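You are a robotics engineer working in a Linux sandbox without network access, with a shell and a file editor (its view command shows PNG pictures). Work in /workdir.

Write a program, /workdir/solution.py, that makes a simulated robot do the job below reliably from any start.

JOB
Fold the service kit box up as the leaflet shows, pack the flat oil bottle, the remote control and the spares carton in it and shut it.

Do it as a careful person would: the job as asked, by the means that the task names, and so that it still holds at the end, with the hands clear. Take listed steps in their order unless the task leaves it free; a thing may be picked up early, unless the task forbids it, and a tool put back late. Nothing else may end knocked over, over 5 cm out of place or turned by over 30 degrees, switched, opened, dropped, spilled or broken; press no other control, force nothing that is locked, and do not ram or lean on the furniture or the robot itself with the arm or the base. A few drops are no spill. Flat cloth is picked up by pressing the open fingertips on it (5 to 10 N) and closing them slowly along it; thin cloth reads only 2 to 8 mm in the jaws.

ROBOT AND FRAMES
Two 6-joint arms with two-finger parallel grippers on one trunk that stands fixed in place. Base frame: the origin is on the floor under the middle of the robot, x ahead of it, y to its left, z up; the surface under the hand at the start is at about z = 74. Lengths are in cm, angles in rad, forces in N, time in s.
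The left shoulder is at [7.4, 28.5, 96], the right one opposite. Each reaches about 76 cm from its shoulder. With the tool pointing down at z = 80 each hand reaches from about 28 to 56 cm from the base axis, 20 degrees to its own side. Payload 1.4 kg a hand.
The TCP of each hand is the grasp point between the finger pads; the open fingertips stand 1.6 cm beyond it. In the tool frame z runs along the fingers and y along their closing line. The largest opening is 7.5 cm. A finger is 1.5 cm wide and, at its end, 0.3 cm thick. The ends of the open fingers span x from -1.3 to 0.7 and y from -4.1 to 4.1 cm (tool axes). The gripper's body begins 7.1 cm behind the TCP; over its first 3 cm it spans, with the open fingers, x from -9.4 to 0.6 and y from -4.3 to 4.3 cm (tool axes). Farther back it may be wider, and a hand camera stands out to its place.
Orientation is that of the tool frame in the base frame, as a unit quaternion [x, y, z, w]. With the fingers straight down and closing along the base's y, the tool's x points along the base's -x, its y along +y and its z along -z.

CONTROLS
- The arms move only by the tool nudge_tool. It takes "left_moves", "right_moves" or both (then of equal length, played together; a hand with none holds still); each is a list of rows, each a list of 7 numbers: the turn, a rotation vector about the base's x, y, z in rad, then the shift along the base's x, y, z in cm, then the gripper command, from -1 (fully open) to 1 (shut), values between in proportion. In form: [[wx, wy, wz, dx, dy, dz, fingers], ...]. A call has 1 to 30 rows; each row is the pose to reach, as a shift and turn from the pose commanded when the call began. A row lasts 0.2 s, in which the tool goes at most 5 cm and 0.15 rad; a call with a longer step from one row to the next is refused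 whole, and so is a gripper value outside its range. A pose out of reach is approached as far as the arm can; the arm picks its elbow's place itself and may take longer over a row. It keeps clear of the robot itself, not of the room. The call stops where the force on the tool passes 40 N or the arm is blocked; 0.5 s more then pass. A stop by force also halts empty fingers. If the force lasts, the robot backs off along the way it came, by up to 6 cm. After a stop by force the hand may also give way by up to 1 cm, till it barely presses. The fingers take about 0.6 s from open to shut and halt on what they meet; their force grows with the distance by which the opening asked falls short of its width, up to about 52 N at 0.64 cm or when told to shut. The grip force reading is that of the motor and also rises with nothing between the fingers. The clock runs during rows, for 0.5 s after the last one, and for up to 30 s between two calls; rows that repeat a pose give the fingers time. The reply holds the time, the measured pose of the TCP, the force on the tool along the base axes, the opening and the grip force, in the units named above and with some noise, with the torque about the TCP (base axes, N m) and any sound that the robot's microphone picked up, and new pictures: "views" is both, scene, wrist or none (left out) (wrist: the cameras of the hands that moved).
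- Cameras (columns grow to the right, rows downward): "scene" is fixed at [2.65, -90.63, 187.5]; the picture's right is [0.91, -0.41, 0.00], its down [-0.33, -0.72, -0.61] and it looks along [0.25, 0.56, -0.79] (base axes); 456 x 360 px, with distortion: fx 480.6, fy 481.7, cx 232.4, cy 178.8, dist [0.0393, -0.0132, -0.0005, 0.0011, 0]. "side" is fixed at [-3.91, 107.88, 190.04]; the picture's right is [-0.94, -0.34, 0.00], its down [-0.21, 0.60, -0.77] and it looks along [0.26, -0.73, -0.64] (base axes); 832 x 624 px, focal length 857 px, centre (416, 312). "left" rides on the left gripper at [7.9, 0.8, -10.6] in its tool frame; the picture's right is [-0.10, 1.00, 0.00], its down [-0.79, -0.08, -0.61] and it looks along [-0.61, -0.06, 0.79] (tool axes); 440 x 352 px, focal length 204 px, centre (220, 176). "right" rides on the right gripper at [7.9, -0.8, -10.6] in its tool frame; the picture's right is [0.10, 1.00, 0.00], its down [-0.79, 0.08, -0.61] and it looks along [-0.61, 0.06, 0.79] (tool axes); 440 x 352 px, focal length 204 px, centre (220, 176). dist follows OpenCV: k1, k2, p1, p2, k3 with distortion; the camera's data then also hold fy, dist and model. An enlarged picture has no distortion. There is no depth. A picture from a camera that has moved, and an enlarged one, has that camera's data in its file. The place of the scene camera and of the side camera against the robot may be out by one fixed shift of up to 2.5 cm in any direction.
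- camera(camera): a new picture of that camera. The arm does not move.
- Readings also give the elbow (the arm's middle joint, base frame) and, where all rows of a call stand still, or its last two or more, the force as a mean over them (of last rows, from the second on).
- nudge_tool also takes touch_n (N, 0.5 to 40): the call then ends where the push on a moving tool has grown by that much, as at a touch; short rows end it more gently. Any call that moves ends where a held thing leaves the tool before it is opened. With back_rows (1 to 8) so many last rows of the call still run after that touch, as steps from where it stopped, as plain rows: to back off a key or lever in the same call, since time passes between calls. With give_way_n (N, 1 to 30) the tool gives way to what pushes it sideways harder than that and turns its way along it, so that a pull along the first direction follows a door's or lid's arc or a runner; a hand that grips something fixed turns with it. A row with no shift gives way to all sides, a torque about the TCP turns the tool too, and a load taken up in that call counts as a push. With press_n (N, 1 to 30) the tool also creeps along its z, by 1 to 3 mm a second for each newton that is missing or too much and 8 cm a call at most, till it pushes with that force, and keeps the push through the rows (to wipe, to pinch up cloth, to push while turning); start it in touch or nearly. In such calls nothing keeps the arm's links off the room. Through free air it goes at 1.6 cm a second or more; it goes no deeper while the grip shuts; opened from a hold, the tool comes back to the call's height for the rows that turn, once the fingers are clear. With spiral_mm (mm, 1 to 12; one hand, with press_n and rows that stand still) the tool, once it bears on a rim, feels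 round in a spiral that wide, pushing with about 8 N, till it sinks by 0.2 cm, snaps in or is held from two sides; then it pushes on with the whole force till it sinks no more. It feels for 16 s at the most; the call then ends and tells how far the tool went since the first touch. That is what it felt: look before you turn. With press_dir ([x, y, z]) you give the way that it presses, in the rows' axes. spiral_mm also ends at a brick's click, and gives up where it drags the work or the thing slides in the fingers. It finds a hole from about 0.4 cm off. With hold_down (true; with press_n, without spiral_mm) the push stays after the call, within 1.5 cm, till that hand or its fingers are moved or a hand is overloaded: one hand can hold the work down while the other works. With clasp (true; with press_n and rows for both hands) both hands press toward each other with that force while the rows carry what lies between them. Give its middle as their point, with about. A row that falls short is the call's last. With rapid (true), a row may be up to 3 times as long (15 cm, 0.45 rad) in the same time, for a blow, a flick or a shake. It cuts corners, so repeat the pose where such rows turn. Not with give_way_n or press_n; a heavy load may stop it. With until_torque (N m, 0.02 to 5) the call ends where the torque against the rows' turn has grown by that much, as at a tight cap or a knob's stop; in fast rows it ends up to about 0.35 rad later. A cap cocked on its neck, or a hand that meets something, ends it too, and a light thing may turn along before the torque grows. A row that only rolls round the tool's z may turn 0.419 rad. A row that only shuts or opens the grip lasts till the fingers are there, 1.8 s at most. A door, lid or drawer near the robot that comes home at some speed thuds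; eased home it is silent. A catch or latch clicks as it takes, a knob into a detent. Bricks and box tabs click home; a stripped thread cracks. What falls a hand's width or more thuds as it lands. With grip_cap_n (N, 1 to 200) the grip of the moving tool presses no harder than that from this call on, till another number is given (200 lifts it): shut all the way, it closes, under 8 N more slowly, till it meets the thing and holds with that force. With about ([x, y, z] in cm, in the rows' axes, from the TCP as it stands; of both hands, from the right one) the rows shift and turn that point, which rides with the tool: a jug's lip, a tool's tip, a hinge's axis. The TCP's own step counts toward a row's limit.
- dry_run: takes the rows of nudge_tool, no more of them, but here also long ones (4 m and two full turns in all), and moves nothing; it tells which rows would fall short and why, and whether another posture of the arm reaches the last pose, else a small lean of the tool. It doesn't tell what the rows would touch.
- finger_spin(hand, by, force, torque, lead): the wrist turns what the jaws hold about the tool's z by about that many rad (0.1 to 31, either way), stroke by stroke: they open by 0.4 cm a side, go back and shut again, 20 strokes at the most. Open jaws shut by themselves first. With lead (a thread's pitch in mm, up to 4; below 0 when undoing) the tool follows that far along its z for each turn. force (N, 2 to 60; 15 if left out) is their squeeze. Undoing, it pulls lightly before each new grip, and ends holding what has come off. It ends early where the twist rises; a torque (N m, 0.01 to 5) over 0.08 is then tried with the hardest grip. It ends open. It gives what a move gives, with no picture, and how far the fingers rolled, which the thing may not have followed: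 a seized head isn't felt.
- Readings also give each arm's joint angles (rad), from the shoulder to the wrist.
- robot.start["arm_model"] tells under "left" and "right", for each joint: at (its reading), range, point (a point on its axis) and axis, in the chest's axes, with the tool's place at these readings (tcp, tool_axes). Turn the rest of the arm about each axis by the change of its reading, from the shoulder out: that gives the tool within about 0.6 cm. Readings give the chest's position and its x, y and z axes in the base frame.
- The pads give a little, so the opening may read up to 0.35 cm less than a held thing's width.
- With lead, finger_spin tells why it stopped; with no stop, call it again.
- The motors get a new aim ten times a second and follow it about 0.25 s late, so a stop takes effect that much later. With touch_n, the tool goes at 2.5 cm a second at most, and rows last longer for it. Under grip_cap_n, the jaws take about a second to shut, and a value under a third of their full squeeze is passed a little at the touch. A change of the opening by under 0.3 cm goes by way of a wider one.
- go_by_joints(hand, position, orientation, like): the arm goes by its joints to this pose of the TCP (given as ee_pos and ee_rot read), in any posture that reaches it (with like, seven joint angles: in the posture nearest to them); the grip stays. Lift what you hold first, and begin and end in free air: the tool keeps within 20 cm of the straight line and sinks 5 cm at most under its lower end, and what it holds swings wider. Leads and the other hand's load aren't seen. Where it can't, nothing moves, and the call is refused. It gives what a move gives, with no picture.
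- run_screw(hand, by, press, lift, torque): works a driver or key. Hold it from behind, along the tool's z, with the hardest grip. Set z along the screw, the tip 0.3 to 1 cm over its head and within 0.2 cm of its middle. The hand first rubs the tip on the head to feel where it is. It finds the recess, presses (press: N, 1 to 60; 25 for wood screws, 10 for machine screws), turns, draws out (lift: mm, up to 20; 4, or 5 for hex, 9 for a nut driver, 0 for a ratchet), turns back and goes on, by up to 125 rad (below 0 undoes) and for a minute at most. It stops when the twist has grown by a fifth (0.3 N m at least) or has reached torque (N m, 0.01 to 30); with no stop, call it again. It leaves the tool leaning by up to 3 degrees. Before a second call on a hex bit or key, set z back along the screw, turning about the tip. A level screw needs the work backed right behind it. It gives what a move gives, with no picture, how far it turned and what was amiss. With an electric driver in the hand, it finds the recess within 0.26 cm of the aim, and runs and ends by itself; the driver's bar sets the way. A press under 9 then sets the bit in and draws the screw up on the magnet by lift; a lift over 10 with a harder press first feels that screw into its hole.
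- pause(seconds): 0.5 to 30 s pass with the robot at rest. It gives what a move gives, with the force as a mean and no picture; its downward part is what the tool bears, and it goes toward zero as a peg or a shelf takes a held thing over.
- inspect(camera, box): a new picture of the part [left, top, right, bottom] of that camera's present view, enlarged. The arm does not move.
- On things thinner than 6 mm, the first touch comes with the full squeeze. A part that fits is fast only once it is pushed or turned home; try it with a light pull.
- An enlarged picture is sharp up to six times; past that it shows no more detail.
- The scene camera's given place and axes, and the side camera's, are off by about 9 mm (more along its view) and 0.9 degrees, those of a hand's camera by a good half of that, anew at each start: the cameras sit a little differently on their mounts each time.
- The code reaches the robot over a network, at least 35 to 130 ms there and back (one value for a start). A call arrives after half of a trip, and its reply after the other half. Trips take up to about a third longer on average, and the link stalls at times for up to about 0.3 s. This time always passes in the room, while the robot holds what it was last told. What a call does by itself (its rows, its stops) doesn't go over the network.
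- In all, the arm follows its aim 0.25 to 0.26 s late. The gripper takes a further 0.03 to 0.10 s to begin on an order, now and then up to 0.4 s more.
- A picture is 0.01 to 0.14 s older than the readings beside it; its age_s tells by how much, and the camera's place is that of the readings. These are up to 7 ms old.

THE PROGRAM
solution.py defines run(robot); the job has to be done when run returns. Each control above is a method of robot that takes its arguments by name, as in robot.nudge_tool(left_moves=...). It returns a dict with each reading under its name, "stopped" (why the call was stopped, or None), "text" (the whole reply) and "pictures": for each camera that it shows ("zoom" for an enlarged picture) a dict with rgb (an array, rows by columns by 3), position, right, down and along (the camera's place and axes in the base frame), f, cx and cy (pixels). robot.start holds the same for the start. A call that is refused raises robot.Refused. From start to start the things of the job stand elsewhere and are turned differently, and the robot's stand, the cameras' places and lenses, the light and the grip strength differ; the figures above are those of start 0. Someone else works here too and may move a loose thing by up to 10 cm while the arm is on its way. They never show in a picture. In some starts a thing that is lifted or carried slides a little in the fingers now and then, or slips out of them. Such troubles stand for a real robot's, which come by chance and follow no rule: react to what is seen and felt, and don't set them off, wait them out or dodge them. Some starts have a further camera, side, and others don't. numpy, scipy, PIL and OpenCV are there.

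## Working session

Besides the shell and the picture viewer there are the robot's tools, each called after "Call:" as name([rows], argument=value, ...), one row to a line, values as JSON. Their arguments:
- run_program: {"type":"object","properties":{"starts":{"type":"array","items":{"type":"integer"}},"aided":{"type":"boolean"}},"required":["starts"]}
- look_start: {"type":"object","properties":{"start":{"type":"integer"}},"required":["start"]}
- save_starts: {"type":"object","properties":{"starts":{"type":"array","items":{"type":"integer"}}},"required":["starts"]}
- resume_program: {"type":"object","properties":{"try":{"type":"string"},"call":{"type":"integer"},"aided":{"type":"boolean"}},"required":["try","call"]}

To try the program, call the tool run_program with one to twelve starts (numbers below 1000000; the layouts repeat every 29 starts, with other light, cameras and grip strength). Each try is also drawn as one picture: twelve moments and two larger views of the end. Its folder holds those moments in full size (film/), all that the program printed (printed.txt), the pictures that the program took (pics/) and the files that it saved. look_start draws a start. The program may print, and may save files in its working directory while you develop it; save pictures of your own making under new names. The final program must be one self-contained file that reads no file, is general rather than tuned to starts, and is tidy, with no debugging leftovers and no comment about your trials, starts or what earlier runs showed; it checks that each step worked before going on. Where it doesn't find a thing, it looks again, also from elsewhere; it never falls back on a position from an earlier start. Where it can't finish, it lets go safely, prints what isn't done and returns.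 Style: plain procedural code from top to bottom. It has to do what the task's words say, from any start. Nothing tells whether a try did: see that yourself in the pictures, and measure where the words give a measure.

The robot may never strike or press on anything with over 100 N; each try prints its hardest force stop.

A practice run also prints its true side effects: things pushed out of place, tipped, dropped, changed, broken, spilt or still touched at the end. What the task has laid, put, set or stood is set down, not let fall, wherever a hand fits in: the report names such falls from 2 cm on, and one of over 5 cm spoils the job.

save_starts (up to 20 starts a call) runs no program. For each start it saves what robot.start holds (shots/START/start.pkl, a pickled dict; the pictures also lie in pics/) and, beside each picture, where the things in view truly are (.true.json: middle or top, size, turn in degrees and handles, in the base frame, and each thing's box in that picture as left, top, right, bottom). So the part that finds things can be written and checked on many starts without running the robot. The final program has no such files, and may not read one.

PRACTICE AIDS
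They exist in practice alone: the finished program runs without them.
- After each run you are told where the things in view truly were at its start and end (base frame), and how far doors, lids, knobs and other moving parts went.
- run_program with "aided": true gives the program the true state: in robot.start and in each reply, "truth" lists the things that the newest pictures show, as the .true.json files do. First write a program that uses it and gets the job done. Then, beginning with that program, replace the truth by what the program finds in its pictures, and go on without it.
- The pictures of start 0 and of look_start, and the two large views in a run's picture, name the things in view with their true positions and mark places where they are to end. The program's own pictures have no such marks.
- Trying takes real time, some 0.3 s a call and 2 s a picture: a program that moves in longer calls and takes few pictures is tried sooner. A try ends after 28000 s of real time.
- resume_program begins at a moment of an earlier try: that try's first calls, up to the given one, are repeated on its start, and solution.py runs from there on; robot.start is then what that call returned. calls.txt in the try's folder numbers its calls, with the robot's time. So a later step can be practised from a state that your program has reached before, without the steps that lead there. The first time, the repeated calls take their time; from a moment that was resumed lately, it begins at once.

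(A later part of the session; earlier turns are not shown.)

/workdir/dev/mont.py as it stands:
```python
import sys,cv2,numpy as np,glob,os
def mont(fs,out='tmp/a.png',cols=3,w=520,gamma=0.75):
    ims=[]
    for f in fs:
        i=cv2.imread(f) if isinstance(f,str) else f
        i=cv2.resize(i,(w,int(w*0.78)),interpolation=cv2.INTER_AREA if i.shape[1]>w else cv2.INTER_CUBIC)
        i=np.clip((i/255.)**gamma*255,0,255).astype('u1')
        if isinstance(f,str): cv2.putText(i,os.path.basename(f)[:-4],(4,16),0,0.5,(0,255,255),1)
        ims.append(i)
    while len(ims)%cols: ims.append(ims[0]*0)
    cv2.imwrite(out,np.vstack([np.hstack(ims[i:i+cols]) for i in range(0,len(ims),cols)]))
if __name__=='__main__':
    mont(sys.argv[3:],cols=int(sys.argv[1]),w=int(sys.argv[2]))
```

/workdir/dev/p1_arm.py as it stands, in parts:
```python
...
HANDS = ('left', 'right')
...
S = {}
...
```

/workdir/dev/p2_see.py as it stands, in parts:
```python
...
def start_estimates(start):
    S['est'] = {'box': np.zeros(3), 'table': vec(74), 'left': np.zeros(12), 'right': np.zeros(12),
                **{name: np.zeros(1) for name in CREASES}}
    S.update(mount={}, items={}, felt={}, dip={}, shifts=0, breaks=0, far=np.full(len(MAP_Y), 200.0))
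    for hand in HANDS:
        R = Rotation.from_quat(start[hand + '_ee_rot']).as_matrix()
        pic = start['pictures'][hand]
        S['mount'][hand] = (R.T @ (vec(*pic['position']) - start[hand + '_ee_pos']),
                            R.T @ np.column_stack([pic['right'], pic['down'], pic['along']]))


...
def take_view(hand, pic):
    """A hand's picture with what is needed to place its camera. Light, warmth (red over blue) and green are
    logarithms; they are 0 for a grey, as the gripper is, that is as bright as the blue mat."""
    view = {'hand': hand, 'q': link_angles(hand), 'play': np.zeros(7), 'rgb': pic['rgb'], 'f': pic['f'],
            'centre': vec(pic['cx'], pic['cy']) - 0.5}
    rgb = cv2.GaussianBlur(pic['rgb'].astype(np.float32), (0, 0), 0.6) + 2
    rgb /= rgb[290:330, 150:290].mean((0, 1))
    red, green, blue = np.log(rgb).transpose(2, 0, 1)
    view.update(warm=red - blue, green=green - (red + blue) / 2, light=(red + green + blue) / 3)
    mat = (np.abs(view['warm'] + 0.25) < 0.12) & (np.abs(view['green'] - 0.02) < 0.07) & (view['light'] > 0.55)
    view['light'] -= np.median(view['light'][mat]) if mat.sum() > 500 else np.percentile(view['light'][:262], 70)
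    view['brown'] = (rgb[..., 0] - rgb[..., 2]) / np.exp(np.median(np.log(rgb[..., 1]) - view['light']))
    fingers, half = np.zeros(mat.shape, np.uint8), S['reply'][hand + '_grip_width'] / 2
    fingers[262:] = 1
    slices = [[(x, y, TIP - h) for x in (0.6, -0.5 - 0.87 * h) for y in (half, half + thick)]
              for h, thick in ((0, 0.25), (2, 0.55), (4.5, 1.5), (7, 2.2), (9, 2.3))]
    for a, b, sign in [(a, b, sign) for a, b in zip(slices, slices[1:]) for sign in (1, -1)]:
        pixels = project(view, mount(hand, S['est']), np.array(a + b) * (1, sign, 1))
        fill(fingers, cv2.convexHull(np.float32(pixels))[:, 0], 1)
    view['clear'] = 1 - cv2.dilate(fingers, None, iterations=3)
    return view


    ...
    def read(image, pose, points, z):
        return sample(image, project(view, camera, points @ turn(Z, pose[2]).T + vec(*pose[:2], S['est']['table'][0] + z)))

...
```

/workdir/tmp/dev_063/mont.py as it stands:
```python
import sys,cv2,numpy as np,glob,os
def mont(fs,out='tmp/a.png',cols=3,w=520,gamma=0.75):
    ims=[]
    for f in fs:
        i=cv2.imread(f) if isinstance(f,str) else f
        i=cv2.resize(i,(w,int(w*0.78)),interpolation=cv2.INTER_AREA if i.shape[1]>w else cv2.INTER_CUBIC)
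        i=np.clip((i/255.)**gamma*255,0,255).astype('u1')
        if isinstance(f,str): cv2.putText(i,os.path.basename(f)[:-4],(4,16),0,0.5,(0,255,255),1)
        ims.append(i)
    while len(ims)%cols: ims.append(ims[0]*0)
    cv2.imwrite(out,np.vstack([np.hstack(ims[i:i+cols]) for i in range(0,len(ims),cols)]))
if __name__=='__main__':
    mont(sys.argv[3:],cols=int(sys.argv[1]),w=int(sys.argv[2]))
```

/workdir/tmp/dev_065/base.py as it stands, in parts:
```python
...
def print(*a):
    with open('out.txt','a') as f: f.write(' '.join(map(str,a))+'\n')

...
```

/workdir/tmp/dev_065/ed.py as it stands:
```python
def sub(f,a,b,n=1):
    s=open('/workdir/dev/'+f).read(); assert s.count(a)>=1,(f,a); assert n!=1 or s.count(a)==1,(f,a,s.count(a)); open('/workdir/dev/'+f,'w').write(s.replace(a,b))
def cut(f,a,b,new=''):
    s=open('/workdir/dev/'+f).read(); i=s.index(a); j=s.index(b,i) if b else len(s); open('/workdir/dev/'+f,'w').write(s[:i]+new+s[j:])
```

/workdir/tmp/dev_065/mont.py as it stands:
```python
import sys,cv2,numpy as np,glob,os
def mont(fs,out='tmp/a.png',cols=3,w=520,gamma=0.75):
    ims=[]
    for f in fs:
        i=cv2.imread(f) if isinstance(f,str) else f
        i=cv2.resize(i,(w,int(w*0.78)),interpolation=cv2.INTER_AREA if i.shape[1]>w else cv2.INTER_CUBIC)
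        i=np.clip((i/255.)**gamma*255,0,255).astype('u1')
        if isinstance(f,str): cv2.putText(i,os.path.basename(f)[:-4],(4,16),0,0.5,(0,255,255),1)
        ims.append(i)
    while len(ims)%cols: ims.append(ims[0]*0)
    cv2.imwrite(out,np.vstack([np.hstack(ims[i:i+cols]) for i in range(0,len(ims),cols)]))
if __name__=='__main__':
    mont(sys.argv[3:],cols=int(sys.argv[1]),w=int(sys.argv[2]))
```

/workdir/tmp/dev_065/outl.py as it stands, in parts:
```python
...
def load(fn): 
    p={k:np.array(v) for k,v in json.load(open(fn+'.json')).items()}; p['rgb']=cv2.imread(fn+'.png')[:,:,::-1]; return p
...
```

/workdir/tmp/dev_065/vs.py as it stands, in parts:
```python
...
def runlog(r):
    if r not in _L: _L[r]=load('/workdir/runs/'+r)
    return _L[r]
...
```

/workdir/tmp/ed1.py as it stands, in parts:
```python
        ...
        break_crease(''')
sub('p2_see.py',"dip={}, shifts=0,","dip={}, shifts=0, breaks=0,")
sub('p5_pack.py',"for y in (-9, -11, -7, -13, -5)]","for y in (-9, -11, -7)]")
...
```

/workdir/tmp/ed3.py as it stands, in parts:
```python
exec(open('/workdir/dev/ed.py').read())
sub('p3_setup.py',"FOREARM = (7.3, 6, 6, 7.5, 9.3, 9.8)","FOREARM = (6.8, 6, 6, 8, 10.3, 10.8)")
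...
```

```bash
cd /workdir; cat dev/vs.py dev/ev_item.py; ls runs/066_start8 | head; python3 - <<'E'
import cv2,glob,numpy as np
fs=[glob.glob('runs/066_start8/c536_*.png')[0],glob.glob('runs/066_start20/c526_*.png')[0]]+sorted(glob.glob('runs/066_start2/c*_left.png'))[::40][:4]
ims=[cv2.imread(f) for f in fs]
for im in ims: cv2.rectangle(im,(150,290),(290,330),(0,0,255),1)
print(fs)
ims=[np.clip(im*1.5,0,255).astype(np.uint8) for im in ims]
cv2.imwrite('tmp/a.png',np.vstack([np.hstack(ims[:3]),np.hstack(ims[3:6])]))
E
```

```text
"""offline vision helpers"""
import sys; sys.path.insert(0,'/workdir/dev')
exec(open('/workdir/dev/lg.py').read().split('STD=')[0])
import os
_L={}
def runlog(r):
    if r not in _L: _L[r]=load('/workdir/runs/'+r)
    return _L[r]
def notes(r,kind): return [l for l in runlog(r) if l[1]==kind]
def restore(l,r):
    S.clear(); S.update(pickle.loads(l[4]))
def get_view(r,n,cam):
    l=[l for l in runlog(r) if l[0]==n and l[3].get('pics')][0]
    key=cam if cam in l[3]['pics'] else 'zoom'
    pic=dict(l[3]['pics'][key]); pic['rgb']=np.ascontiguousarray(cv2.imread('/workdir/runs/%s/c%03d_%s.png'%(r,n,key))[:,:,::-1])
    keep=dict(S); S.clear(); S.update(pickle.loads(l[4])); S['reply']=l[3]
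    v=_take_view(cam,pic); v['n']=n; S.clear(); S.update(keep); return v
def case(r,l):
    vs=[get_view(r,*v) for v in l[2]['views'] if v[1]!='scene']; restore(l,r); return vs
def truth_est():
    T=S['T']; b=gauged(true_box(T)) if 'gauge' in S else true_box(T); b[2]=S['est']['box'][2]+(b[2]-S['est']['box'][2]+np.pi)%(2*np.pi)-np.pi
    return {**S['est'],'box':b,**{n:vec(T[n]['now']*DEG) for n in CREASES if n in T}}
def draw(v,est,play=None,k=2,col=(0,255,0),img=None):
    im=cv2.resize(v['rgb'][:,:,::-1],None,fx=k,fy=k,interpolation=cv2.INTER_CUBIC) if img is None else img
    pose=camera_pose(v,est,play)
    for name,(R,t) in panel_frames(est).items():
        P=np.c_[PANELS[name][3],np.zeros(len(PANELS[name][3]))]@R.T+t
        if (((P-pose[0])@pose[1])[:,2]>1).all(): cv2.polylines(im,[np.int32(((project(v,pose,P)+.5)*k-.5)*16)],True,col,1,cv2.LINE_AA,4)
    return im
from mont import mont
exec(open('/workdir/dev/vs.py').read())
import time
ims=[]; t=time.time(); n=0
for r in sys.argv[1:]:
  lm=notes(r,'map_bench')
  lm=[l for l in lm if l[2]['views']]
  if lm: vs=case(r,lm[0]); _map_bench(vs); keep={k:S[k] for k in('edge','far','free')}; print(r,'edge',S['edge'])
  for l in notes(r,'find_item'):
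    name,near=l[2]['name'],l[2]['near']
    if not l[2]['views']: continue
    vs=case(r,l)
    if lm: S.update(keep)
    else: S['free']=true_free()
    S['_c']=[]; f=_find_item(name,vs,near); x=S['T'][name]; b=gauged(vec(*x['centre'][:2],np.radians(x['yaw']))); n+=1
    good=sorted([c for c in S['_c'] if np.linalg.norm(c[2][:2]-b[:2])<5],key=lambda c:-c[0])[:1]; bad=sorted([c for c in S['_c'] if np.linalg.norm(c[2][:2]-b[:2])>=5],key=lambda c:-c[0])[:1]
    if f is not None: d=f-b; d[2]=(d[2]+np.pi/2)%np.pi-np.pi/2
    print('  ',l[0],name[:3],None if f is None else d,*['%.2f %s'%(c[0],np.array(c[1])) for c in good],*['| false %.2f %s %s'%(c[0],np.array(c[1]),c[2][:2].round()) for c in bad if c[0]>.3])
    for c in bad:
        if c[0]>.3:
            v=c[3]; g=np.stack(np.meshgrid(np.arange(-6,6,.1),np.arange(-8,8,.1),[0]),-1)[:,:,0]@turn(Z,c[2][2]).T+vec(*c[2][:2],75); px=project(v,camera_pose(v,S['est']),g)
            im=np.dstack([sample(v['rgb'][...,k],px) for k in(2,1,0)]); cv2.putText(im,'%s %.2f'%(name[:3],c[0]),(2,12),0,.45,(0,255,255)); ims.append(im)
print((time.time()-t)/n)
while len(ims)%10 or not ims: ims.append(np.zeros((160,120,3),'u1'))
cv2.imwrite('/workdir/tmp/a.png',np.vstack([np.hstack(ims[i:i+10]) for i in range(0,len(ims),10)]))
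c004_left.png
c004_right.png
c005_left.png
c005_right.png
c008_left.png
c009_left.png
c010_left.png
c011_left.png
c012_left.png
c014_right.png
['runs/066_start8/c536_right.png', 'runs/066_start20/c526_right.png', 'runs/066_start2/c004_left.png', 'runs/066_start2/c208_left.png', 'runs/066_start2/c442_left.png', 'runs/066_start2/c582_left.png']
```

View /workdir/tmp/a.png

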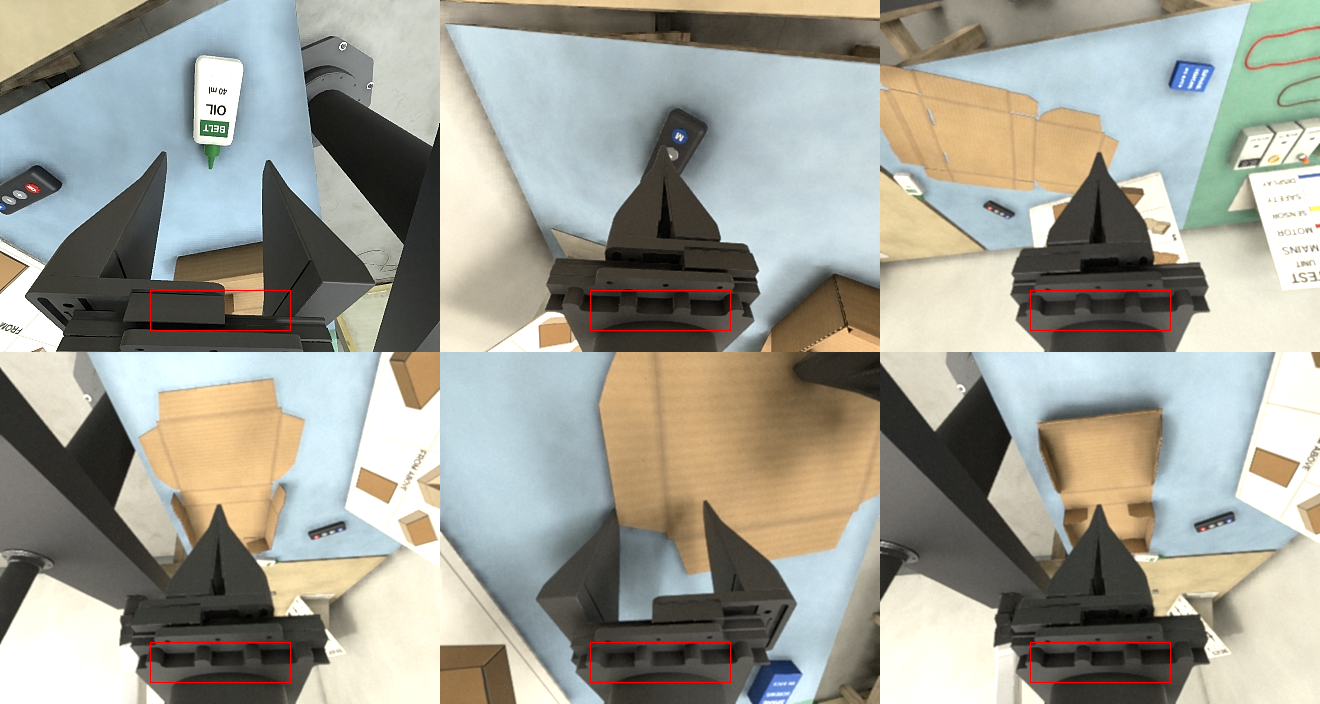

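```bash
cd /workdir; ls shots | wc -l; python3 - <<'E'
import pickle,glob,numpy as np
from scipy.spatial.transform import Rotation
np.set_printoptions(suppress=True,precision=2,linewidth=200)
for f in sorted(glob.glob('shots/*/start.pkl'),key=lambda f:int(f.split('/')[1])):
    s=pickle.load(open(f,'rb')); out=f.split('/')[1]
    for h in('left','right'):
        p=s['pictures'][h]; R=Rotation.from_quat(s[h+'_ee_rot']).as_matrix()
        out+=' | %s f%.0f c%.0f,%.0f %s %s %s'%(p['rgb'].shape[:2],p['f'],p['cx'],p['cy'],R.T@(np.array(p['position'])-s[h+'_ee_pos']),R.T@p['along'],[k for k in p if k not in('rgb','position','right','down','along','f','cx','cy','age_s')])
    print(out)
E
```

```text
29
0 | (352, 440) f204 c220,176 [  7.82   0.7  -10.58] [-0.61 -0.06  0.79] [] | (352, 440) f204 c220,176 [  7.9   -0.81 -10.64] [-0.61  0.06  0.79] []
1 | (352, 440) f204 c220,176 [  7.85   0.7  -10.62] [-0.61 -0.06  0.79] [] | (352, 440) f204 c220,176 [  7.94  -0.84 -10.63] [-0.61  0.06  0.79] []
2 | (352, 440) f204 c220,176 [  8.02   0.68 -10.63] [-0.61 -0.06  0.79] [] | (352, 440) f204 c220,176 [  7.95  -0.82 -10.62] [-0.61  0.06  0.79] []
3 | (352, 440) f204 c220,176 [  7.92   0.59 -10.6 ] [-0.61 -0.06  0.79] [] | (352, 440) f204 c220,176 [  7.92  -0.81 -10.67] [-0.61  0.06  0.79] []
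4 | (352, 440) f204 c220,176 [  8.07   0.62 -10.59] [-0.61 -0.06  0.79] [] | (352, 440) f204 c220,176 [  7.98  -0.82 -10.62] [-0.61  0.06  0.79] []
5 | (352, 440) f204 c220,176 [  7.9    0.63 -10.62] [-0.61 -0.06  0.79] [] | (352, 440) f204 c220,176 [  7.96  -0.79 -10.64] [-0.61  0.06  0.79] []
6 | (352, 440) f204 c220,176 [  7.84   0.64 -10.61] [-0.61 -0.06  0.79] [] | (352, 440) f204 c220,176 [  7.93  -0.77 -10.65] [-0.61  0.06  0.79] []
7 | (352, 440) f204 c220,176 [  7.84   0.65 -10.64] [-0.61 -0.06  0.79] [] | (352, 440) f204 c220,176 [  7.9   -0.79 -10.64] [-0.61  0.06  0.79] []
8 | (352, 440) f204 c220,176 [  7.85   0.63 -10.6 ] [-0.61 -0.06  0.79] [] | (352, 440) f204 c220,176 [  7.94  -0.8  -10.65] [-0.61  0.06  0.79] []
9 | (352, 440) f204 c220,176 [  7.8    0.84 -10.6 ] [-0.61 -0.06  0.79] [] | (352, 440) f204 c220,176 [  7.93  -0.74 -10.61] [-0.61  0.06  0.79] []
10 | (352, 440) f204 c220,176 [  7.98   0.63 -10.61] [-0.61 -0.06  0.79] [] | (352, 440) f204 c220,176 [  7.93  -0.8  -10.63] [-0.61  0.06  0.79] []
11 | (352, 440) f204 c220,176 [  8.06   0.87 -10.62] [-0.61 -0.06  0.79] [] | (352, 440) f204 c220,176 [  7.94  -0.78 -10.64] [-0.61  0.06  0.79] []
12 | (352, 440) f204 c220,176 [  7.75   0.62 -10.23] [-0.61 -0.06  0.79] [] | (352, 440) f204 c220,176 [  7.96  -0.79 -10.63] [-0.61  0.06  0.79] []
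13 | (352, 440) f204 c220,176 [  8.11   0.87 -10.6 ] [-0.61 -0.06  0.79] [] | (352, 440) f204 c220,176 [  7.99  -0.76 -10.66] [-0.61  0.06  0.79] []
14 | (352, 440) f204 c220,176 [  8.1    0.89 -10.61] [-0.61 -0.06  0.79] [] | (352, 440) f204 c220,176 [  7.99  -0.77 -10.6 ] [-0.61  0.06  0.79] []
15 | (352, 440) f204 c220,176 [  8.01   0.69 -10.53] [-0.61 -0.06  0.79] [] | (352, 440) f204 c220,176 [  7.99  -0.81 -10.61] [-0.61  0.06  0.79] []
16 | (352, 440) f204 c220,176 [  7.84   0.68 -10.58] [-0.61 -0.06  0.79] [] | (352, 440) f204 c220,176 [  7.97  -0.82 -10.63] [-0.61  0.06  0.79] []
17 | (352, 440) f204 c220,176 [  7.78   0.78 -10.59] [-0.61 -0.06  0.79] [] | (352, 440) f204 c220,176 [  7.9   -0.77 -10.64] [-0.61  0.06  0.79] []
18 | (352, 440) f204 c220,176 [  7.99   0.92 -10.59] [-0.61 -0.06  0.79] [] | (352, 440) f204 c220,176 [  7.95  -0.79 -10.66] [-0.61  0.06  0.79] []
19 | (352, 440) f204 c220,176 [  7.86   0.61 -10.61] [-0.61 -0.06  0.79] [] | (352, 440) f204 c220,176 [  7.91  -0.82 -10.63] [-0.61  0.06  0.79] []
20 | (352, 440) f204 c220,176 [  7.87   0.72 -10.62] [-0.61 -0.06  0.79] [] | (352, 440) f204 c220,176 [  8.05  -0.79 -10.53] [-0.61  0.06  0.79] []
21 | (352, 440) f204 c220,176 [  7.89   0.88 -10.6 ] [-0.61 -0.06  0.79] [] | (352, 440) f204 c220,176 [  7.94  -0.77 -10.62] [-0.61  0.06  0.79] []
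22 | (352, 440) f204 c220,176 [  7.91   0.68 -10.61] [-0.61 -0.06  0.79] [] | (352, 440) f204 c220,176 [  7.94  -0.8  -10.64] [-0.61  0.06  0.79] []
23 | (352, 440) f204 c220,176 [  7.85   0.65 -10.61] [-0.61 -0.06  0.79] [] | (352, 440) f204 c220,176 [  7.95  -0.78 -10.61] [-0.61  0.06  0.79] []
24 | (352, 440) f204 c220,176 [  7.89   0.91 -10.62] [-0.61 -0.06  0.79] [] | (352, 440) f204 c220,176 [  7.92  -0.78 -10.62] [-0.61  0.06  0.79] []
25 | (352, 440) f204 c220,176 [  7.93   0.65 -10.62] [-0.61 -0.06  0.79] [] | (352, 440) f204 c220,176 [  7.94  -0.79 -10.63] [-0.61  0.06  0.79] []
26 | (352, 440) f204 c220,176 [  7.8    0.89 -10.62] [-0.61 -0.06  0.79] [] | (352, 440) f204 c220,176 [  7.93  -0.74 -10.64] [-0.61  0.06  0.79] []
27 | (352, 440) f204 c220,176 [  7.83   0.89 -10.63] [-0.61 -0.06  0.79] [] | (352, 440) f204 c220,176 [  7.9   -0.77 -10.63] [-0.61  0.06  0.79] []
28 | (352, 440) f204 c220,176 [  8.03   0.67 -10.6 ] [-0.61 -0.06  0.79] [] | (352, 440) f204 c220,176 [  7.94  -0.81 -10.66] [-0.61  0.06  0.79] []
```

```bash
cd /workdir; python3 - <<'E'
exec(open('/workdir/dev/vs.py').read())
import glob
np.set_printoptions(suppress=True,precision=2,linewidth=200)
L=runlog('066_start8')
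for l in L:
    if l[3].get('pics') and 'right' in l[3]['pics'] and (l[0]<20 or l[0]>525 or l[0]%40==0):
        p=l[3]['pics']['right']; R=Rotation.from_quat(l[3]['right_ee_rot']).as_matrix()
        print(l[0],p['f'],p['cx'],p['cy'],R.T@(np.array(p['position'])-l[3]['right_ee_pos']),R.T@p['along'],l[3]['right_grip_width'])
fs=sorted(glob.glob('runs/066_start8/c*_right.png')); fs=fs[:2]+fs[len(fs)//2::len(fs)//10][:4]
ims=[np.clip(cv2.imread(f)*1.5,0,255).astype(np.uint8) for f in fs]; print(fs)
cv2.imwrite('tmp/a.png',np.vstack([np.hstack(ims[:3]),np.hstack(ims[3:6])]))
E
```

```text
4 204.5 220.0 176.0 [  7.92  -0.78 -10.65] [-0.61  0.06  0.79] 0.0
5 204.5 220.0 176.0 [  7.94  -0.79 -10.61] [-0.61  0.06  0.79] 0.0
14 204.5 220.0 176.0 [  7.92  -0.81 -10.63] [-0.61  0.06  0.79] 7.48
15 204.5 220.0 176.0 [  7.93  -0.78 -10.64] [-0.61  0.06  0.79] 7.48
16 204.5 220.0 176.0 [  7.96  -0.8  -10.62] [-0.61  0.06  0.79] 7.48
17 204.5 220.0 176.0 [  7.99  -0.77 -10.65] [-0.61  0.06  0.79] 7.48
18 204.5 220.0 176.0 [  7.95  -0.8  -10.65] [-0.61  0.06  0.79] 7.48
280 204.5 220.0 176.0 [  7.95  -0.79 -10.65] [-0.61  0.06  0.79] 6.5
520 204.5 220.0 176.0 [  7.98  -0.8  -10.62] [-0.61  0.06  0.79] 0.0
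529 204.5 220.0 176.0 [  7.97  -0.82 -10.67] [-0.61  0.06  0.79] 0.0
531 204.5 220.0 176.0 [  7.94  -0.8  -10.64] [-0.61  0.06  0.79] 0.0
532 204.5 220.0 176.0 [  7.92  -0.8  -10.64] [-0.61  0.06  0.79] 0.0
534 204.5 220.0 176.0 [  7.95  -0.77 -10.65] [-0.61  0.06  0.79] 0.0
536 204.5 220.0 176.0 [  7.95  -0.81 -10.65] [-0.61  0.06  0.79] 6.38
543 204.5 220.0 176.0 [  7.96  -0.8  -10.63] [-0.61  0.06  0.79] 0.0
545 204.5 220.0 176.0 [  7.94  -0.81 -10.65] [-0.61  0.06  0.79] 0.0
546 204.5 220.0 176.0 [  7.93  -0.83 -10.64] [-0.61  0.06  0.79] 0.0
548 204.5 220.0 176.0 [  7.95  -0.79 -10.63] [-0.61  0.06  0.79] 0.0
['runs/066_start8/c004_right.png', 'runs/066_start8/c005_right.png', 'runs/066_start8/c278_right.png', 'runs/066_start8/c297_right.png', 'runs/066_start8/c312_right.png', 'runs/066_start8/c345_right.png']
```

View /workdir/tmp/a.png

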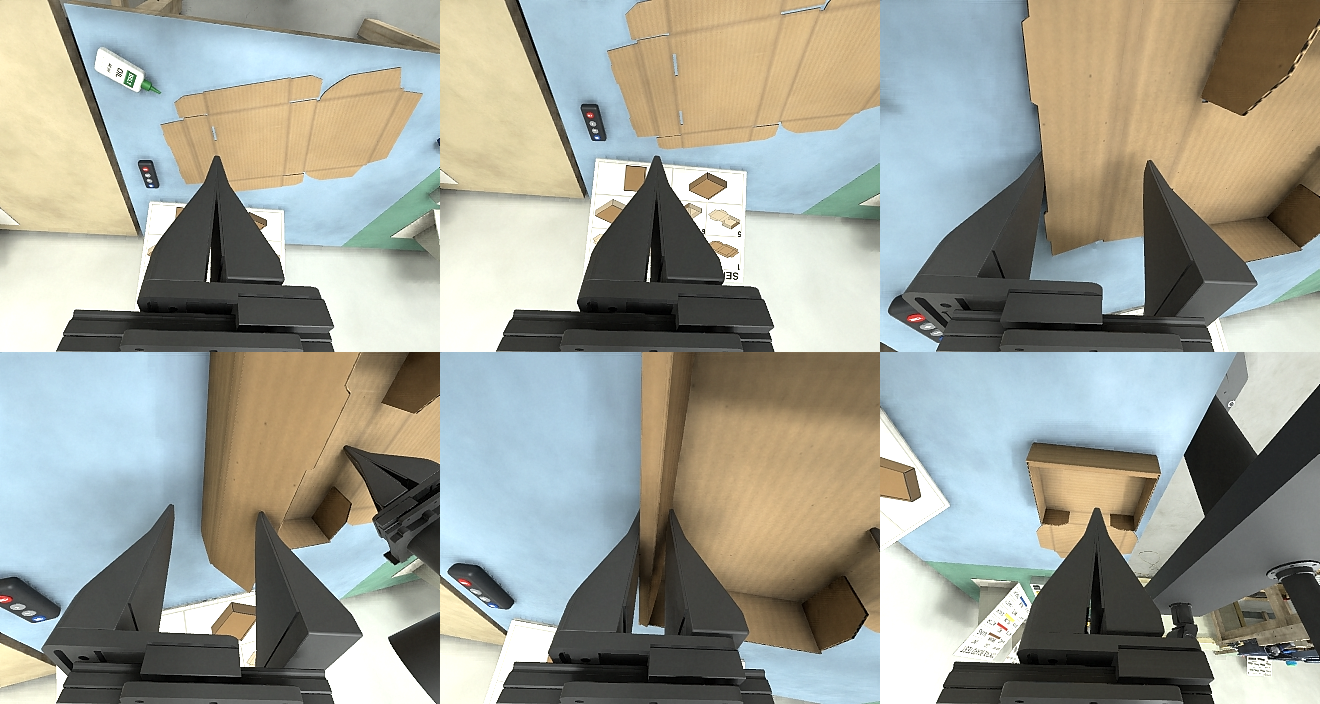

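```bash
cd /workdir; python3 - <<'E'
exec(open('/workdir/dev/vs.py').read())
import glob
np.set_printoptions(suppress=True,precision=2,linewidth=200)
for d in sorted(glob.glob('runs/066_start*')+glob.glob('runs/065_start*')):
    r=d[5:]; L=runlog(r); st=pickle.loads(L[-1][4]); out=r
    for h in HANDS:
        a=[];b=[];c=[]
        for f in sorted(glob.glob(d+'/c*_%s.png'%h))[::3]:
            rgb=cv2.GaussianBlur(cv2.imread(f)[:,:,::-1].astype(np.float32),(0,0),.6)+2
            p=rgb[290:330,150:290].reshape(-1,3); m=p.mean(0); a.append([np.log(m[0]/m[2]),np.log(m.mean())])
            p=rgb[295:345,160:280].reshape(-1,3); g=p.mean(1); m=p[g<1.6*np.median(g)].mean(0); b.append([np.log(m[0]/m[2]),np.log(m.mean())])
        a=np.array(a);b=np.array(b)
        out+=' | %s old %.2f±%.2f max %.2f new %.2f±%.2f max %.2f dl %.2f'%(st['est'][h][6:9],np.median(a[:,0]),a[:,0].std(),np.abs(a[:,0]-np.median(a[:,0])).max(),np.median(b[:,0]),b[:,0].std(),np.abs(b[:,0]-np.median(b[:,0])).max(),np.median(b[:,1]-a[:,1]))
    print(out)
E
```

```text
065_start1 | [-0.33 -0.5   0.48] old 0.07±0.03 max 0.09 new 0.07±0.01 max 0.04 dl -0.04 | [ 0.05  0.28 -0.53] old 0.10±0.02 max 0.04 new 0.10±0.04 max 0.12 dl -0.13
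065_start10 | [-0.1  -0.34  0.03] old -0.05±0.01 max 0.04 new -0.05±0.01 max 0.05 dl 0.03 | [-0.6   0.28  0.64] old 0.00±0.03 max 0.06 new -0.01±0.03 max 0.06 dl -0.06
065_start12 | [ 1.05  0.41 -1.02] old 0.04±0.01 max 0.02 new 0.04±0.01 max 0.03 dl -0.10 | [ 0.45  0.15 -0.44] old 0.24±0.03 max 0.05 new 0.23±0.03 max 0.08 dl -0.01
065_start13 | [-0.24  0.17 -0.41] old 0.03±0.01 max 0.04 new 0.03±0.02 max 0.06 dl -0.22 | [-0.19  0.1   1.35] old 0.02±0.06 max 0.13 new 0.04±0.04 max 0.08 dl -0.18
065_start2 | [ 0.46  0.17 -0.97] old 0.10±0.00 max 0.01 new 0.11±0.01 max 0.01 dl -0.14 | [-0.2  -0.02  0.85] old 0.25±0.10 max 0.19 new 0.24±0.06 max 0.09 dl 0.09
065_start21 | [-0.64 -0.11  1.06] old 0.09±0.10 max 0.24 new 0.09±0.06 max 0.18 dl 0.10 | [ 0.5  -0.13 -0.68] old 0.17±0.02 max 0.05 new 0.17±0.03 max 0.08 dl -0.11
065_start24 | [0.07 0.04 0.01] old 0.03±0.02 max 0.07 new 0.04±0.02 max 0.08 dl 0.00 | [ 0.05 -0.04 -0.07] old 0.04±0.02 max 0.05 new 0.04±0.03 max 0.06 dl 0.02
065_start3 | [-0.27  0.39  0.2 ] old -0.04±0.03 max 0.10 new -0.04±0.04 max 0.12 dl -0.07 | [-0.29 -0.52  0.19] old 0.01±0.03 max 0.08 new 0.01±0.03 max 0.07 dl 0.05
065_start4 | [-0.59  0.22  0.63] old 0.04±0.05 max 0.15 new 0.04±0.03 max 0.08 dl 0.10 | [ 0.63 -0.24 -0.11] old -0.08±0.03 max 0.06 new -0.08±0.03 max 0.06 dl 0.02
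065_start5 | [-0.08  0.09 -0.02] old -0.00±0.02 max 0.07 new -0.00±0.02 max 0.07 dl 0.03 | [ 0.42  0.06 -0.04] old 0.04±0.03 max 0.06 new 0.04±0.03 max 0.06 dl 0.02
065_start6 | [ 0.04  0.38 -0.28] old 0.02±0.02 max 0.04 new 0.02±0.01 max 0.05 dl -0.06 | [-0.33  0.92  0.51] old 0.02±0.04 max 0.08 new 0.00±0.03 max 0.08 dl -0.09
065_start8 | [0.09 0.25 0.39] old 0.07±0.05 max 0.11 new 0.08±0.04 max 0.13 dl -0.12 | [-0.58  0.34  1.12] old 0.05±0.05 max 0.13 new 0.04±0.04 max 0.08 dl 0.05
066_start12 | [ 1.06  0.38 -1.05] old 0.04±0.01 max 0.02 new 0.04±0.01 max 0.03 dl -0.09 | [ 0.47  0.14 -0.44] old 0.23±0.03 max 0.06 new 0.23±0.03 max 0.08 dl -0.02
066_start13 | [-0.24  0.16 -0.4 ] old 0.03±0.01 max 0.04 new 0.03±0.02 max 0.07 dl -0.20 | [-0.18  0.09  1.34] old 0.03±0.06 max 0.13 new 0.04±0.04 max 0.08 dl -0.22
066_start14 | [ 0.25 -0.17 -0.14] old 0.08±0.02 max 0.06 new 0.08±0.02 max 0.06 dl 0.03 | [-0.74 -0.37  0.41] old 0.07±0.04 max 0.08 new 0.07±0.04 max 0.09 dl -0.04
066_start15 | [-1.29  0.12  0.47] old -0.02±0.01 max 0.04 new -0.03±0.01 max 0.04 dl -0.04 | [-0.26 -0.02 -0.12] old 0.02±0.02 max 0.05 new 0.02±0.02 max 0.05 dl 0.01
066_start16 | [-0.07  0.53  0.68] old 0.12±0.08 max 0.18 new 0.10±0.05 max 0.14 dl -0.04 | [-0.08 -0.16 -0.62] old 0.02±0.02 max 0.04 new 0.02±0.03 max 0.06 dl -0.06
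066_start17 | [ 1.08 -0.4  -0.09] old -0.01±0.03 max 0.09 new -0.00±0.03 max 0.09 dl -0.10 | [-0.2   0.17  0.54] old 0.08±0.04 max 0.08 new 0.07±0.03 max 0.08 dl 0.02
066_start18 | [-0.16  0.23  0.61] old 0.11±0.07 max 0.20 new 0.10±0.05 max 0.17 dl -0.03 | [ 0.33 -0.29 -0.54] old 0.08±0.02 max 0.05 new 0.08±0.03 max 0.08 dl -0.02
066_start2 | [ 0.42  0.18 -0.95] old 0.10±0.01 max 0.03 new 0.12±0.02 max 0.04 dl -0.15 | [-0.22 -0.02  0.84] old 0.20±0.07 max 0.15 new 0.19±0.05 max 0.13 dl 0.09
066_start20 | [-0.8  -0.1   0.19] old 0.13±0.03 max 0.10 new 0.14±0.03 max 0.10 dl -0.01 | [-0.36 -0.15 -0.81] old 0.15±0.02 max 0.05 new 0.15±0.04 max 0.08 dl -0.03
066_start23 | [-0.27  0.37  0.51] old 0.10±0.03 max 0.07 new 0.11±0.03 max 0.08 dl -0.09 | [-0.14 -0.17 -0.38] old 0.05±0.02 max 0.04 new 0.04±0.03 max 0.06 dl -0.04
066_start25 | [-0.07  0.44 -0.39] old -0.09±0.01 max 0.03 new -0.09±0.01 max 0.04 dl -0.12 | [ 0.53 -0.02 -0.41] old -0.10±0.02 max 0.03 new -0.10±0.01 max 0.03 dl 0.00
066_start8 | [0.11 0.25 0.39] old 0.07±0.04 max 0.07 new 0.08±0.02 max 0.05 dl -0.12 | [-0.59  0.29  1.13] old 0.05±0.06 max 0.19 new 0.03±0.04 max 0.11 dl 0.04
```

```bash
cd /workdir; python3 - <<'E'
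exec(open('/workdir/dev/vs.py').read())
import glob
np.set_printoptions(suppress=True,precision=2,linewidth=220)
for r,h in (('066_start8','right'),('065_start21','left'),('065_start2','right'),('066_start18','left')):
    rows=[]
    for f in sorted(glob.glob('runs/%s/c*_%s.png'%(r,h)))[::3]:
        rgb=cv2.GaussianBlur(cv2.imread(f)[:,:,::-1].astype(np.float32),(0,0),.6)+2
        def w(p): m=p.reshape(-1,3).mean(0); return np.log(m[0]/m[2])
        old=w(rgb[290:330,150:290]); p=rgb[295:345,160:280].reshape(-1,3); g=p.mean(1); new=w(p[g<1.6*np.median(g)])
        W=np.log(rgb[:260,:,0]/rgb[:260,:,2])-new; l=rgb[:260].mean(2); m=(W<-.12)&(W>-.45)&(l>70); c=(W>.35)&(l>90)
        rows.append((old,new,np.median(W[m])+new if m.sum()>2000 else np.nan,np.median(W[c])+new if c.sum()>2000 else np.nan))
    rows=np.array(rows); print(r,h); print(rows[:26].T)
    ok=~np.isnan(rows[:,2]); print('mat std raw %.3f old %.3f new %.3f'%(rows[ok,2].std(),(rows[ok,2]-rows[ok,0]).std(),(rows[ok,2]-rows[ok,1]).std()))
E
```

```text
066_start8 right
[[ 0.02  0.06  0.04  0.12  0.12  0.03 -0.07 -0.08  0.05  0.09  0.12  0.   -0.   -0.    0.11  0.    0.    0.01  0.11  0.09  0.07  0.12  0.19  0.06  0.12  0.02]
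 [ 0.03  0.05  0.08  0.07  0.08  0.1   0.03  0.03  0.03  0.05  0.12  0.    0.   -0.    0.11  0.01  0.01  0.01  0.12  0.11  0.04  0.12  0.05  0.03  0.12  0.02]
 [-0.24 -0.24 -0.23   nan   nan -0.23 -0.23 -0.23 -0.24 -0.24 -0.23 -0.23 -0.23 -0.24 -0.22 -0.23 -0.23 -0.23 -0.23 -0.23 -0.24 -0.23 -0.24 -0.24 -0.23 -0.24]
 [ 0.45  0.45  0.45  0.46  0.46  0.46  0.45  0.46  0.45  0.46  0.49  0.45  0.45  0.45  0.49  0.46  0.46  0.45  0.48  0.47  0.45   nan  0.45  0.45  0.48  0.45]]
mat std raw 0.006 old 0.061 new 0.041
065_start21 left
[[ 0.08  0.1   0.12  0.09  0.09  0.16  0.16  0.17  0.17  0.09  0.1   0.09  0.27  0.26  0.26  0.18  0.07  0.07  0.07  0.07  0.08  0.09  0.3   0.09 -0.1  -0.15]
 [ 0.08  0.11  0.14  0.09  0.09  0.22  0.22  0.24  0.24  0.09  0.09  0.09  0.27  0.25  0.25  0.18  0.07  0.07  0.07  0.07  0.08  0.09  0.22  0.09  0.07  0.07]
 [-0.12 -0.16 -0.17 -0.17 -0.17  0.08  0.08  0.08  0.08 -0.17 -0.17 -0.17  0.08 -0.15 -0.15 -0.17 -0.16 -0.16 -0.16 -0.16 -0.17 -0.17 -0.17 -0.17 -0.17 -0.17]
 [ 0.49  0.49  0.5   0.48  0.48  0.6    nan   nan   nan  0.48  0.49  0.48   nan   nan   nan   nan  0.49  0.5   0.5   0.5   0.48  0.48   nan  0.48  0.51  0.5 ]]
mat std raw 0.078 old 0.098 new 0.056
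065_start2 right
[[ 0.2   0.06  0.25  0.32  0.32]
 [ 0.19  0.15  0.24  0.3   0.3 ]
 [-0.09 -0.09 -0.08 -0.07 -0.07]
 [ 0.59  0.59  0.6    nan   nan]]
mat std raw 0.008 old 0.090 new 0.053
066_start18 left
[[ 0.11  0.08  0.14  0.11  0.2   0.2   0.22  0.23  0.11  0.11  0.1   0.09  0.08  0.08  0.27  0.28  0.29  0.31  0.12  0.12  0.11  0.11  0.23  0.05  0.05  0.05]
 [ 0.1   0.12  0.12  0.1   0.17  0.15  0.17  0.17  0.1   0.1   0.1   0.09  0.09  0.09  0.25  0.25  0.27  0.28  0.1   0.11  0.1   0.1   0.17  0.11  0.11  0.12]
 [-0.16 -0.17 -0.17 -0.16 -0.14 -0.15 -0.16 -0.16 -0.16 -0.16 -0.16 -0.16 -0.16 -0.16  0.11  0.11  0.11  0.11 -0.16 -0.16 -0.16 -0.16 -0.16 -0.16 -0.16 -0.17]
 [ 0.52  0.52  0.52  0.51  0.53  0.52  0.53  0.53  0.52  0.52  0.52  0.52  0.52  0.52   nan   nan   nan   nan  0.52  0.52  0.52  0.52  0.53  0.52  0.52  0.52]]
mat std raw 0.078 old 0.053 new 0.039
```

```bash
cd /workdir; cp -r dev tmp/dev_066; python3 - <<'E'
exec(open('dev/ed.py').read())
sub('p2_see.py',"""    rgb /= rgb[290:330, 150:290].mean((0, 1))
""","""    gripper = rgb[290:330, 150:290].reshape(-1, 3)
    grey = gripper[gripper[:, 1] < 2.2 * np.median(gripper[:, 1])].mean(0)
    rgb /= S['cast'].setdefault(hand, grey / grey.mean()) * grey.mean()
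""")
sub('p2_see.py',"S.update(mount={}, items={}","S.update(mount={}, cast={}, items={}")
sub('p2_see.py',"""logarithms; they are 0 for a grey, as the gripper is, that is as bright as the blue mat.\"\"\"""",
"""logarithms; they are 0 for a grey, as the gripper is in the hand's first picture, that is as bright as the blue mat.\"\"\"""")
s=open('dev/vs.py').read()
s=s.replace("def get_view(r,n,cam):\n","""_C={}
def get_view(r,n,cam):
    if (r,cam) not in _C:
        _C[r,cam]={}; get_view(r,[l for l in runlog(r) if cam in (l[3].get('pics') or {})][0][0],cam)
""").replace("S['reply']=l[3]\n","S['reply']=l[3]; S['cast']=_C[r,cam]\n")
open('dev/vs.py','w').write(s)
E
cat dev/lg.py | head -20; cat dev/ev_track.py; cat dev/mall.sh; cat dev/mock.py
```

```text
import sys,glob,pickle
exec(''.join(open(f).read() for f in sorted(glob.glob('/workdir/dev/p[0-9]_*.py')))+open('/workdir/dev/d0.py').read())
np.set_printoptions(suppress=True,linewidth=200,precision=2)
def load(run_): return pickle.load(open(run_+'/log.pkl','rb'))
STD=('stopped','truth','pics','time_s','chest position','chest axes')
if __name__=='__main__':
  for n,name,kw,r,st in load(sys.argv[1]):
    if int(sys.argv[2])<=n<=int(sys.argv[3]):
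        s=pickle.loads(st)
        print(n,name,r.get('time_s'),{k:v for k,v in r.items() if k not in STD and not (k.split('_')[0] in HANDS and k.split('_',1)[1] in('ee_pos','ee_rot','ft_force','ft_torque','grip_width','finger_force','joint angles','elbow','mean force'))})
        for h in HANDS:
            if h+'_moves' in kw: print('   ',h,len(kw[h+'_moves']),'cmd',s['cmd'][h][0],'read',r[h+'_ee_pos'],'q',read_joints(h,r),'dq',1000*(solve_arm(h,*s['cmd'][h])[0]-read_joints(h,r)),'F',r[h+'_ft_force'],r[h+'_ft_torque'])
exec(open('/workdir/dev/vs.py').read())
import time
def cases(runs):
    for r in runs:
        last=None
        for l in notes(r,'track'):
            if len([v for v in l[2]['views'] if v[1]!='scene'])<2: continue
            restore(l,r)
            if S['T']['box']['tilt']>10 or (r,l[0]) in(('056_start7',420),('057_start7',420)): continue
            e=truth_est(); key=np.r_[e['box']*(1,1,20),[e[n][0]/DEG/4 for n in CREASES]]
            if last is not None and np.abs(key-last).max()<1: continue
            last=key; yield r,l
def evaluate(runs,show=True):
    out=[]
    for r,l in cases(runs):
        vs=case(r,l); e=truth_est(); name=l[2]['name']; a=_track(vs,name)
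        d=S['est']['box']-e['box']; da={n:angle(n)-e[n][0]/DEG for n in CREASES}
        out.append((r,l[0],name,d,da,{n:e[n][0]/DEG for n in CREASES},a))
        bad={n:(round(e[n][0]/DEG),round(angle(n))) for n in CREASES if abs(da[n])>(6 if 'side' in n or 'wing' in n else 9)}
        if show and (bad or np.abs(d*(1,1,20)).max()>.6): print(r,l[0],name,a,d,bad)
    D=np.array([o[3] for o in out]); print(len(out),'box rms',np.sqrt((D**2).mean(0))*(1,1,57),'min agree',np.sort([min(o[6]) for o in out])[:5])
    for g in ('side','ear','rear','wing','flap','front','top','inner','back','lid'):
        t=''
        for lo,hi in ((-9,3),(3,35),(35,200)):
            x=np.array([o[4][n] for o in out for n in CREASES if n.strip('+-')==g and lo<o[5][n]<=hi and (lo>0 or o[2]==n)])
            if len(x): t+='  (%d..) n%d %.1f±%.1f'%(lo,len(x),np.median(x),x.std())
        print(g,t)
    return out
RUNS=['059_start%d'%k for k in(4,9,11,13,19,21,22,24)]+['056_start7','057_start7','058_start7']
if __name__=='__main__':
    exec(os.environ.get('X',''))
    evaluate(sys.argv[1:] or RUNS)
cd /workdir
echo $@ | tr ' ' '\n' | OMP_NUM_THREADS=1 xargs -P2 -I{} sh -c 'python3 dev/mock.py {} > tmp/mock{}.txt 2>&1'
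for n in $@; do echo "== $n: $(grep -E 'TROUBLE|STOPPED|ARMS|Error|route|drag|draw|park|cpu' tmp/mock$n.txt | sed -E 's/^\[[0-9]+\] //; s/\(.*//; s/\[.*//' | uniq -c | sed -E 's/^ +1 //; s/^ +//' | tr '\n' ';' | cut -c1-330)"; done
"""kinematic mock: python3 dev/mock.py start  (uses solution.py)"""
import sys,pickle,json,glob,os,time
sys.path.insert(0,'/workdir/dev')
from lay import layout
def load(path='/workdir/solution.py'):
    G={}; exec(compile(open(path).read(),path,'exec'),G); return G
class Mock:
    class Refused(Exception): pass
    def __init__(s,G,n):
        s.G=G; s.start=pickle.load(open('/workdir/shots/%d/start.pkl'%n,'rb')); s.start['truth']=list(layout(n).values()); s.r=dict(s.start); s.t=0; s.calls=0
    def nudge_tool(s,**k):
        G=s.G; np=G['np']; S=G['S']; r=dict(s.r); r['stopped']=None; r['text']='heard: click' if k.get('grip_cap_n')==14 else ''; r['truth']=[]; r['pictures']={}
        for h in G['HANDS']:
            if h+'_moves' in k:
                q=S['want'][h].copy(); w=S['goal'][h]['w']
                if k.get('grip_cap_n')==25 and S['goal'][h]['p'][2]<75.1 and abs(S['goal'][h]['R'][2,1])<.3: s.hold=h,(4.2 if h=='left' else 3.6)
                if k.get('grip_cap_n')==200: s.hold=None
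                if getattr(s,'hold',None) and s.hold[0]==h: w=s.hold[1]
                if h=='left': q=(q-[0,0,0,0,np.pi,0])*[-1,1,1,1,-1,-1]
                r[h+'_joint angles']=[q[0],q[1],0,*q[2:]]; r[h+'_grip_width']=round(w,2); n=len(k[h+'_moves']); r[h+'_finger_force']=10
                if k.get('views'): r['pictures'][h]={}
        s.t+=0.2*n+0.7; s.calls+=1; r['time_s']=s.t; s.r=r
        g=G['gap'](*[G['arm_balls'](h,S['goal'][h]) for h in G['HANDS']])
        if g<1: G['say']('ARMS',g)
        return r
    def go_by_joints(s,**k): return s.r
    def pause(s,seconds): s.t+=seconds; return s.r
    def inspect(s,**k): return {**s.r,'pictures':{'zoom':{}}}
    def camera(s,**k): return {**s.r,'pictures':{k['camera']:{}}}
if __name__=='__main__':
    d='/workdir/tmp/m%s'%sys.argv[1]; os.makedirs(d,exist_ok=True); os.chdir(d); open('out.txt','w').close()
    G=load(); G['MOCK']=True
    m=Mock(G,int(sys.argv[1]))
    if len(sys.argv)>2:
        L=pickle.load(open('/workdir/'+sys.argv[2]+'/log.pkl','rb')); m.r=[l for l in L if l[0]<=int(sys.argv[3]) and 'left_ee_pos' in l[3]][-1][3]; m.r['text']=''; m.r['pictures']={}; m.start=m.r
    t=time.time(); G['run'](m); print(open('out.txt').read(), 'cpu %.1f'%(time.time()-t),'sim %.0f'%m.t,'calls',m.calls)
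```

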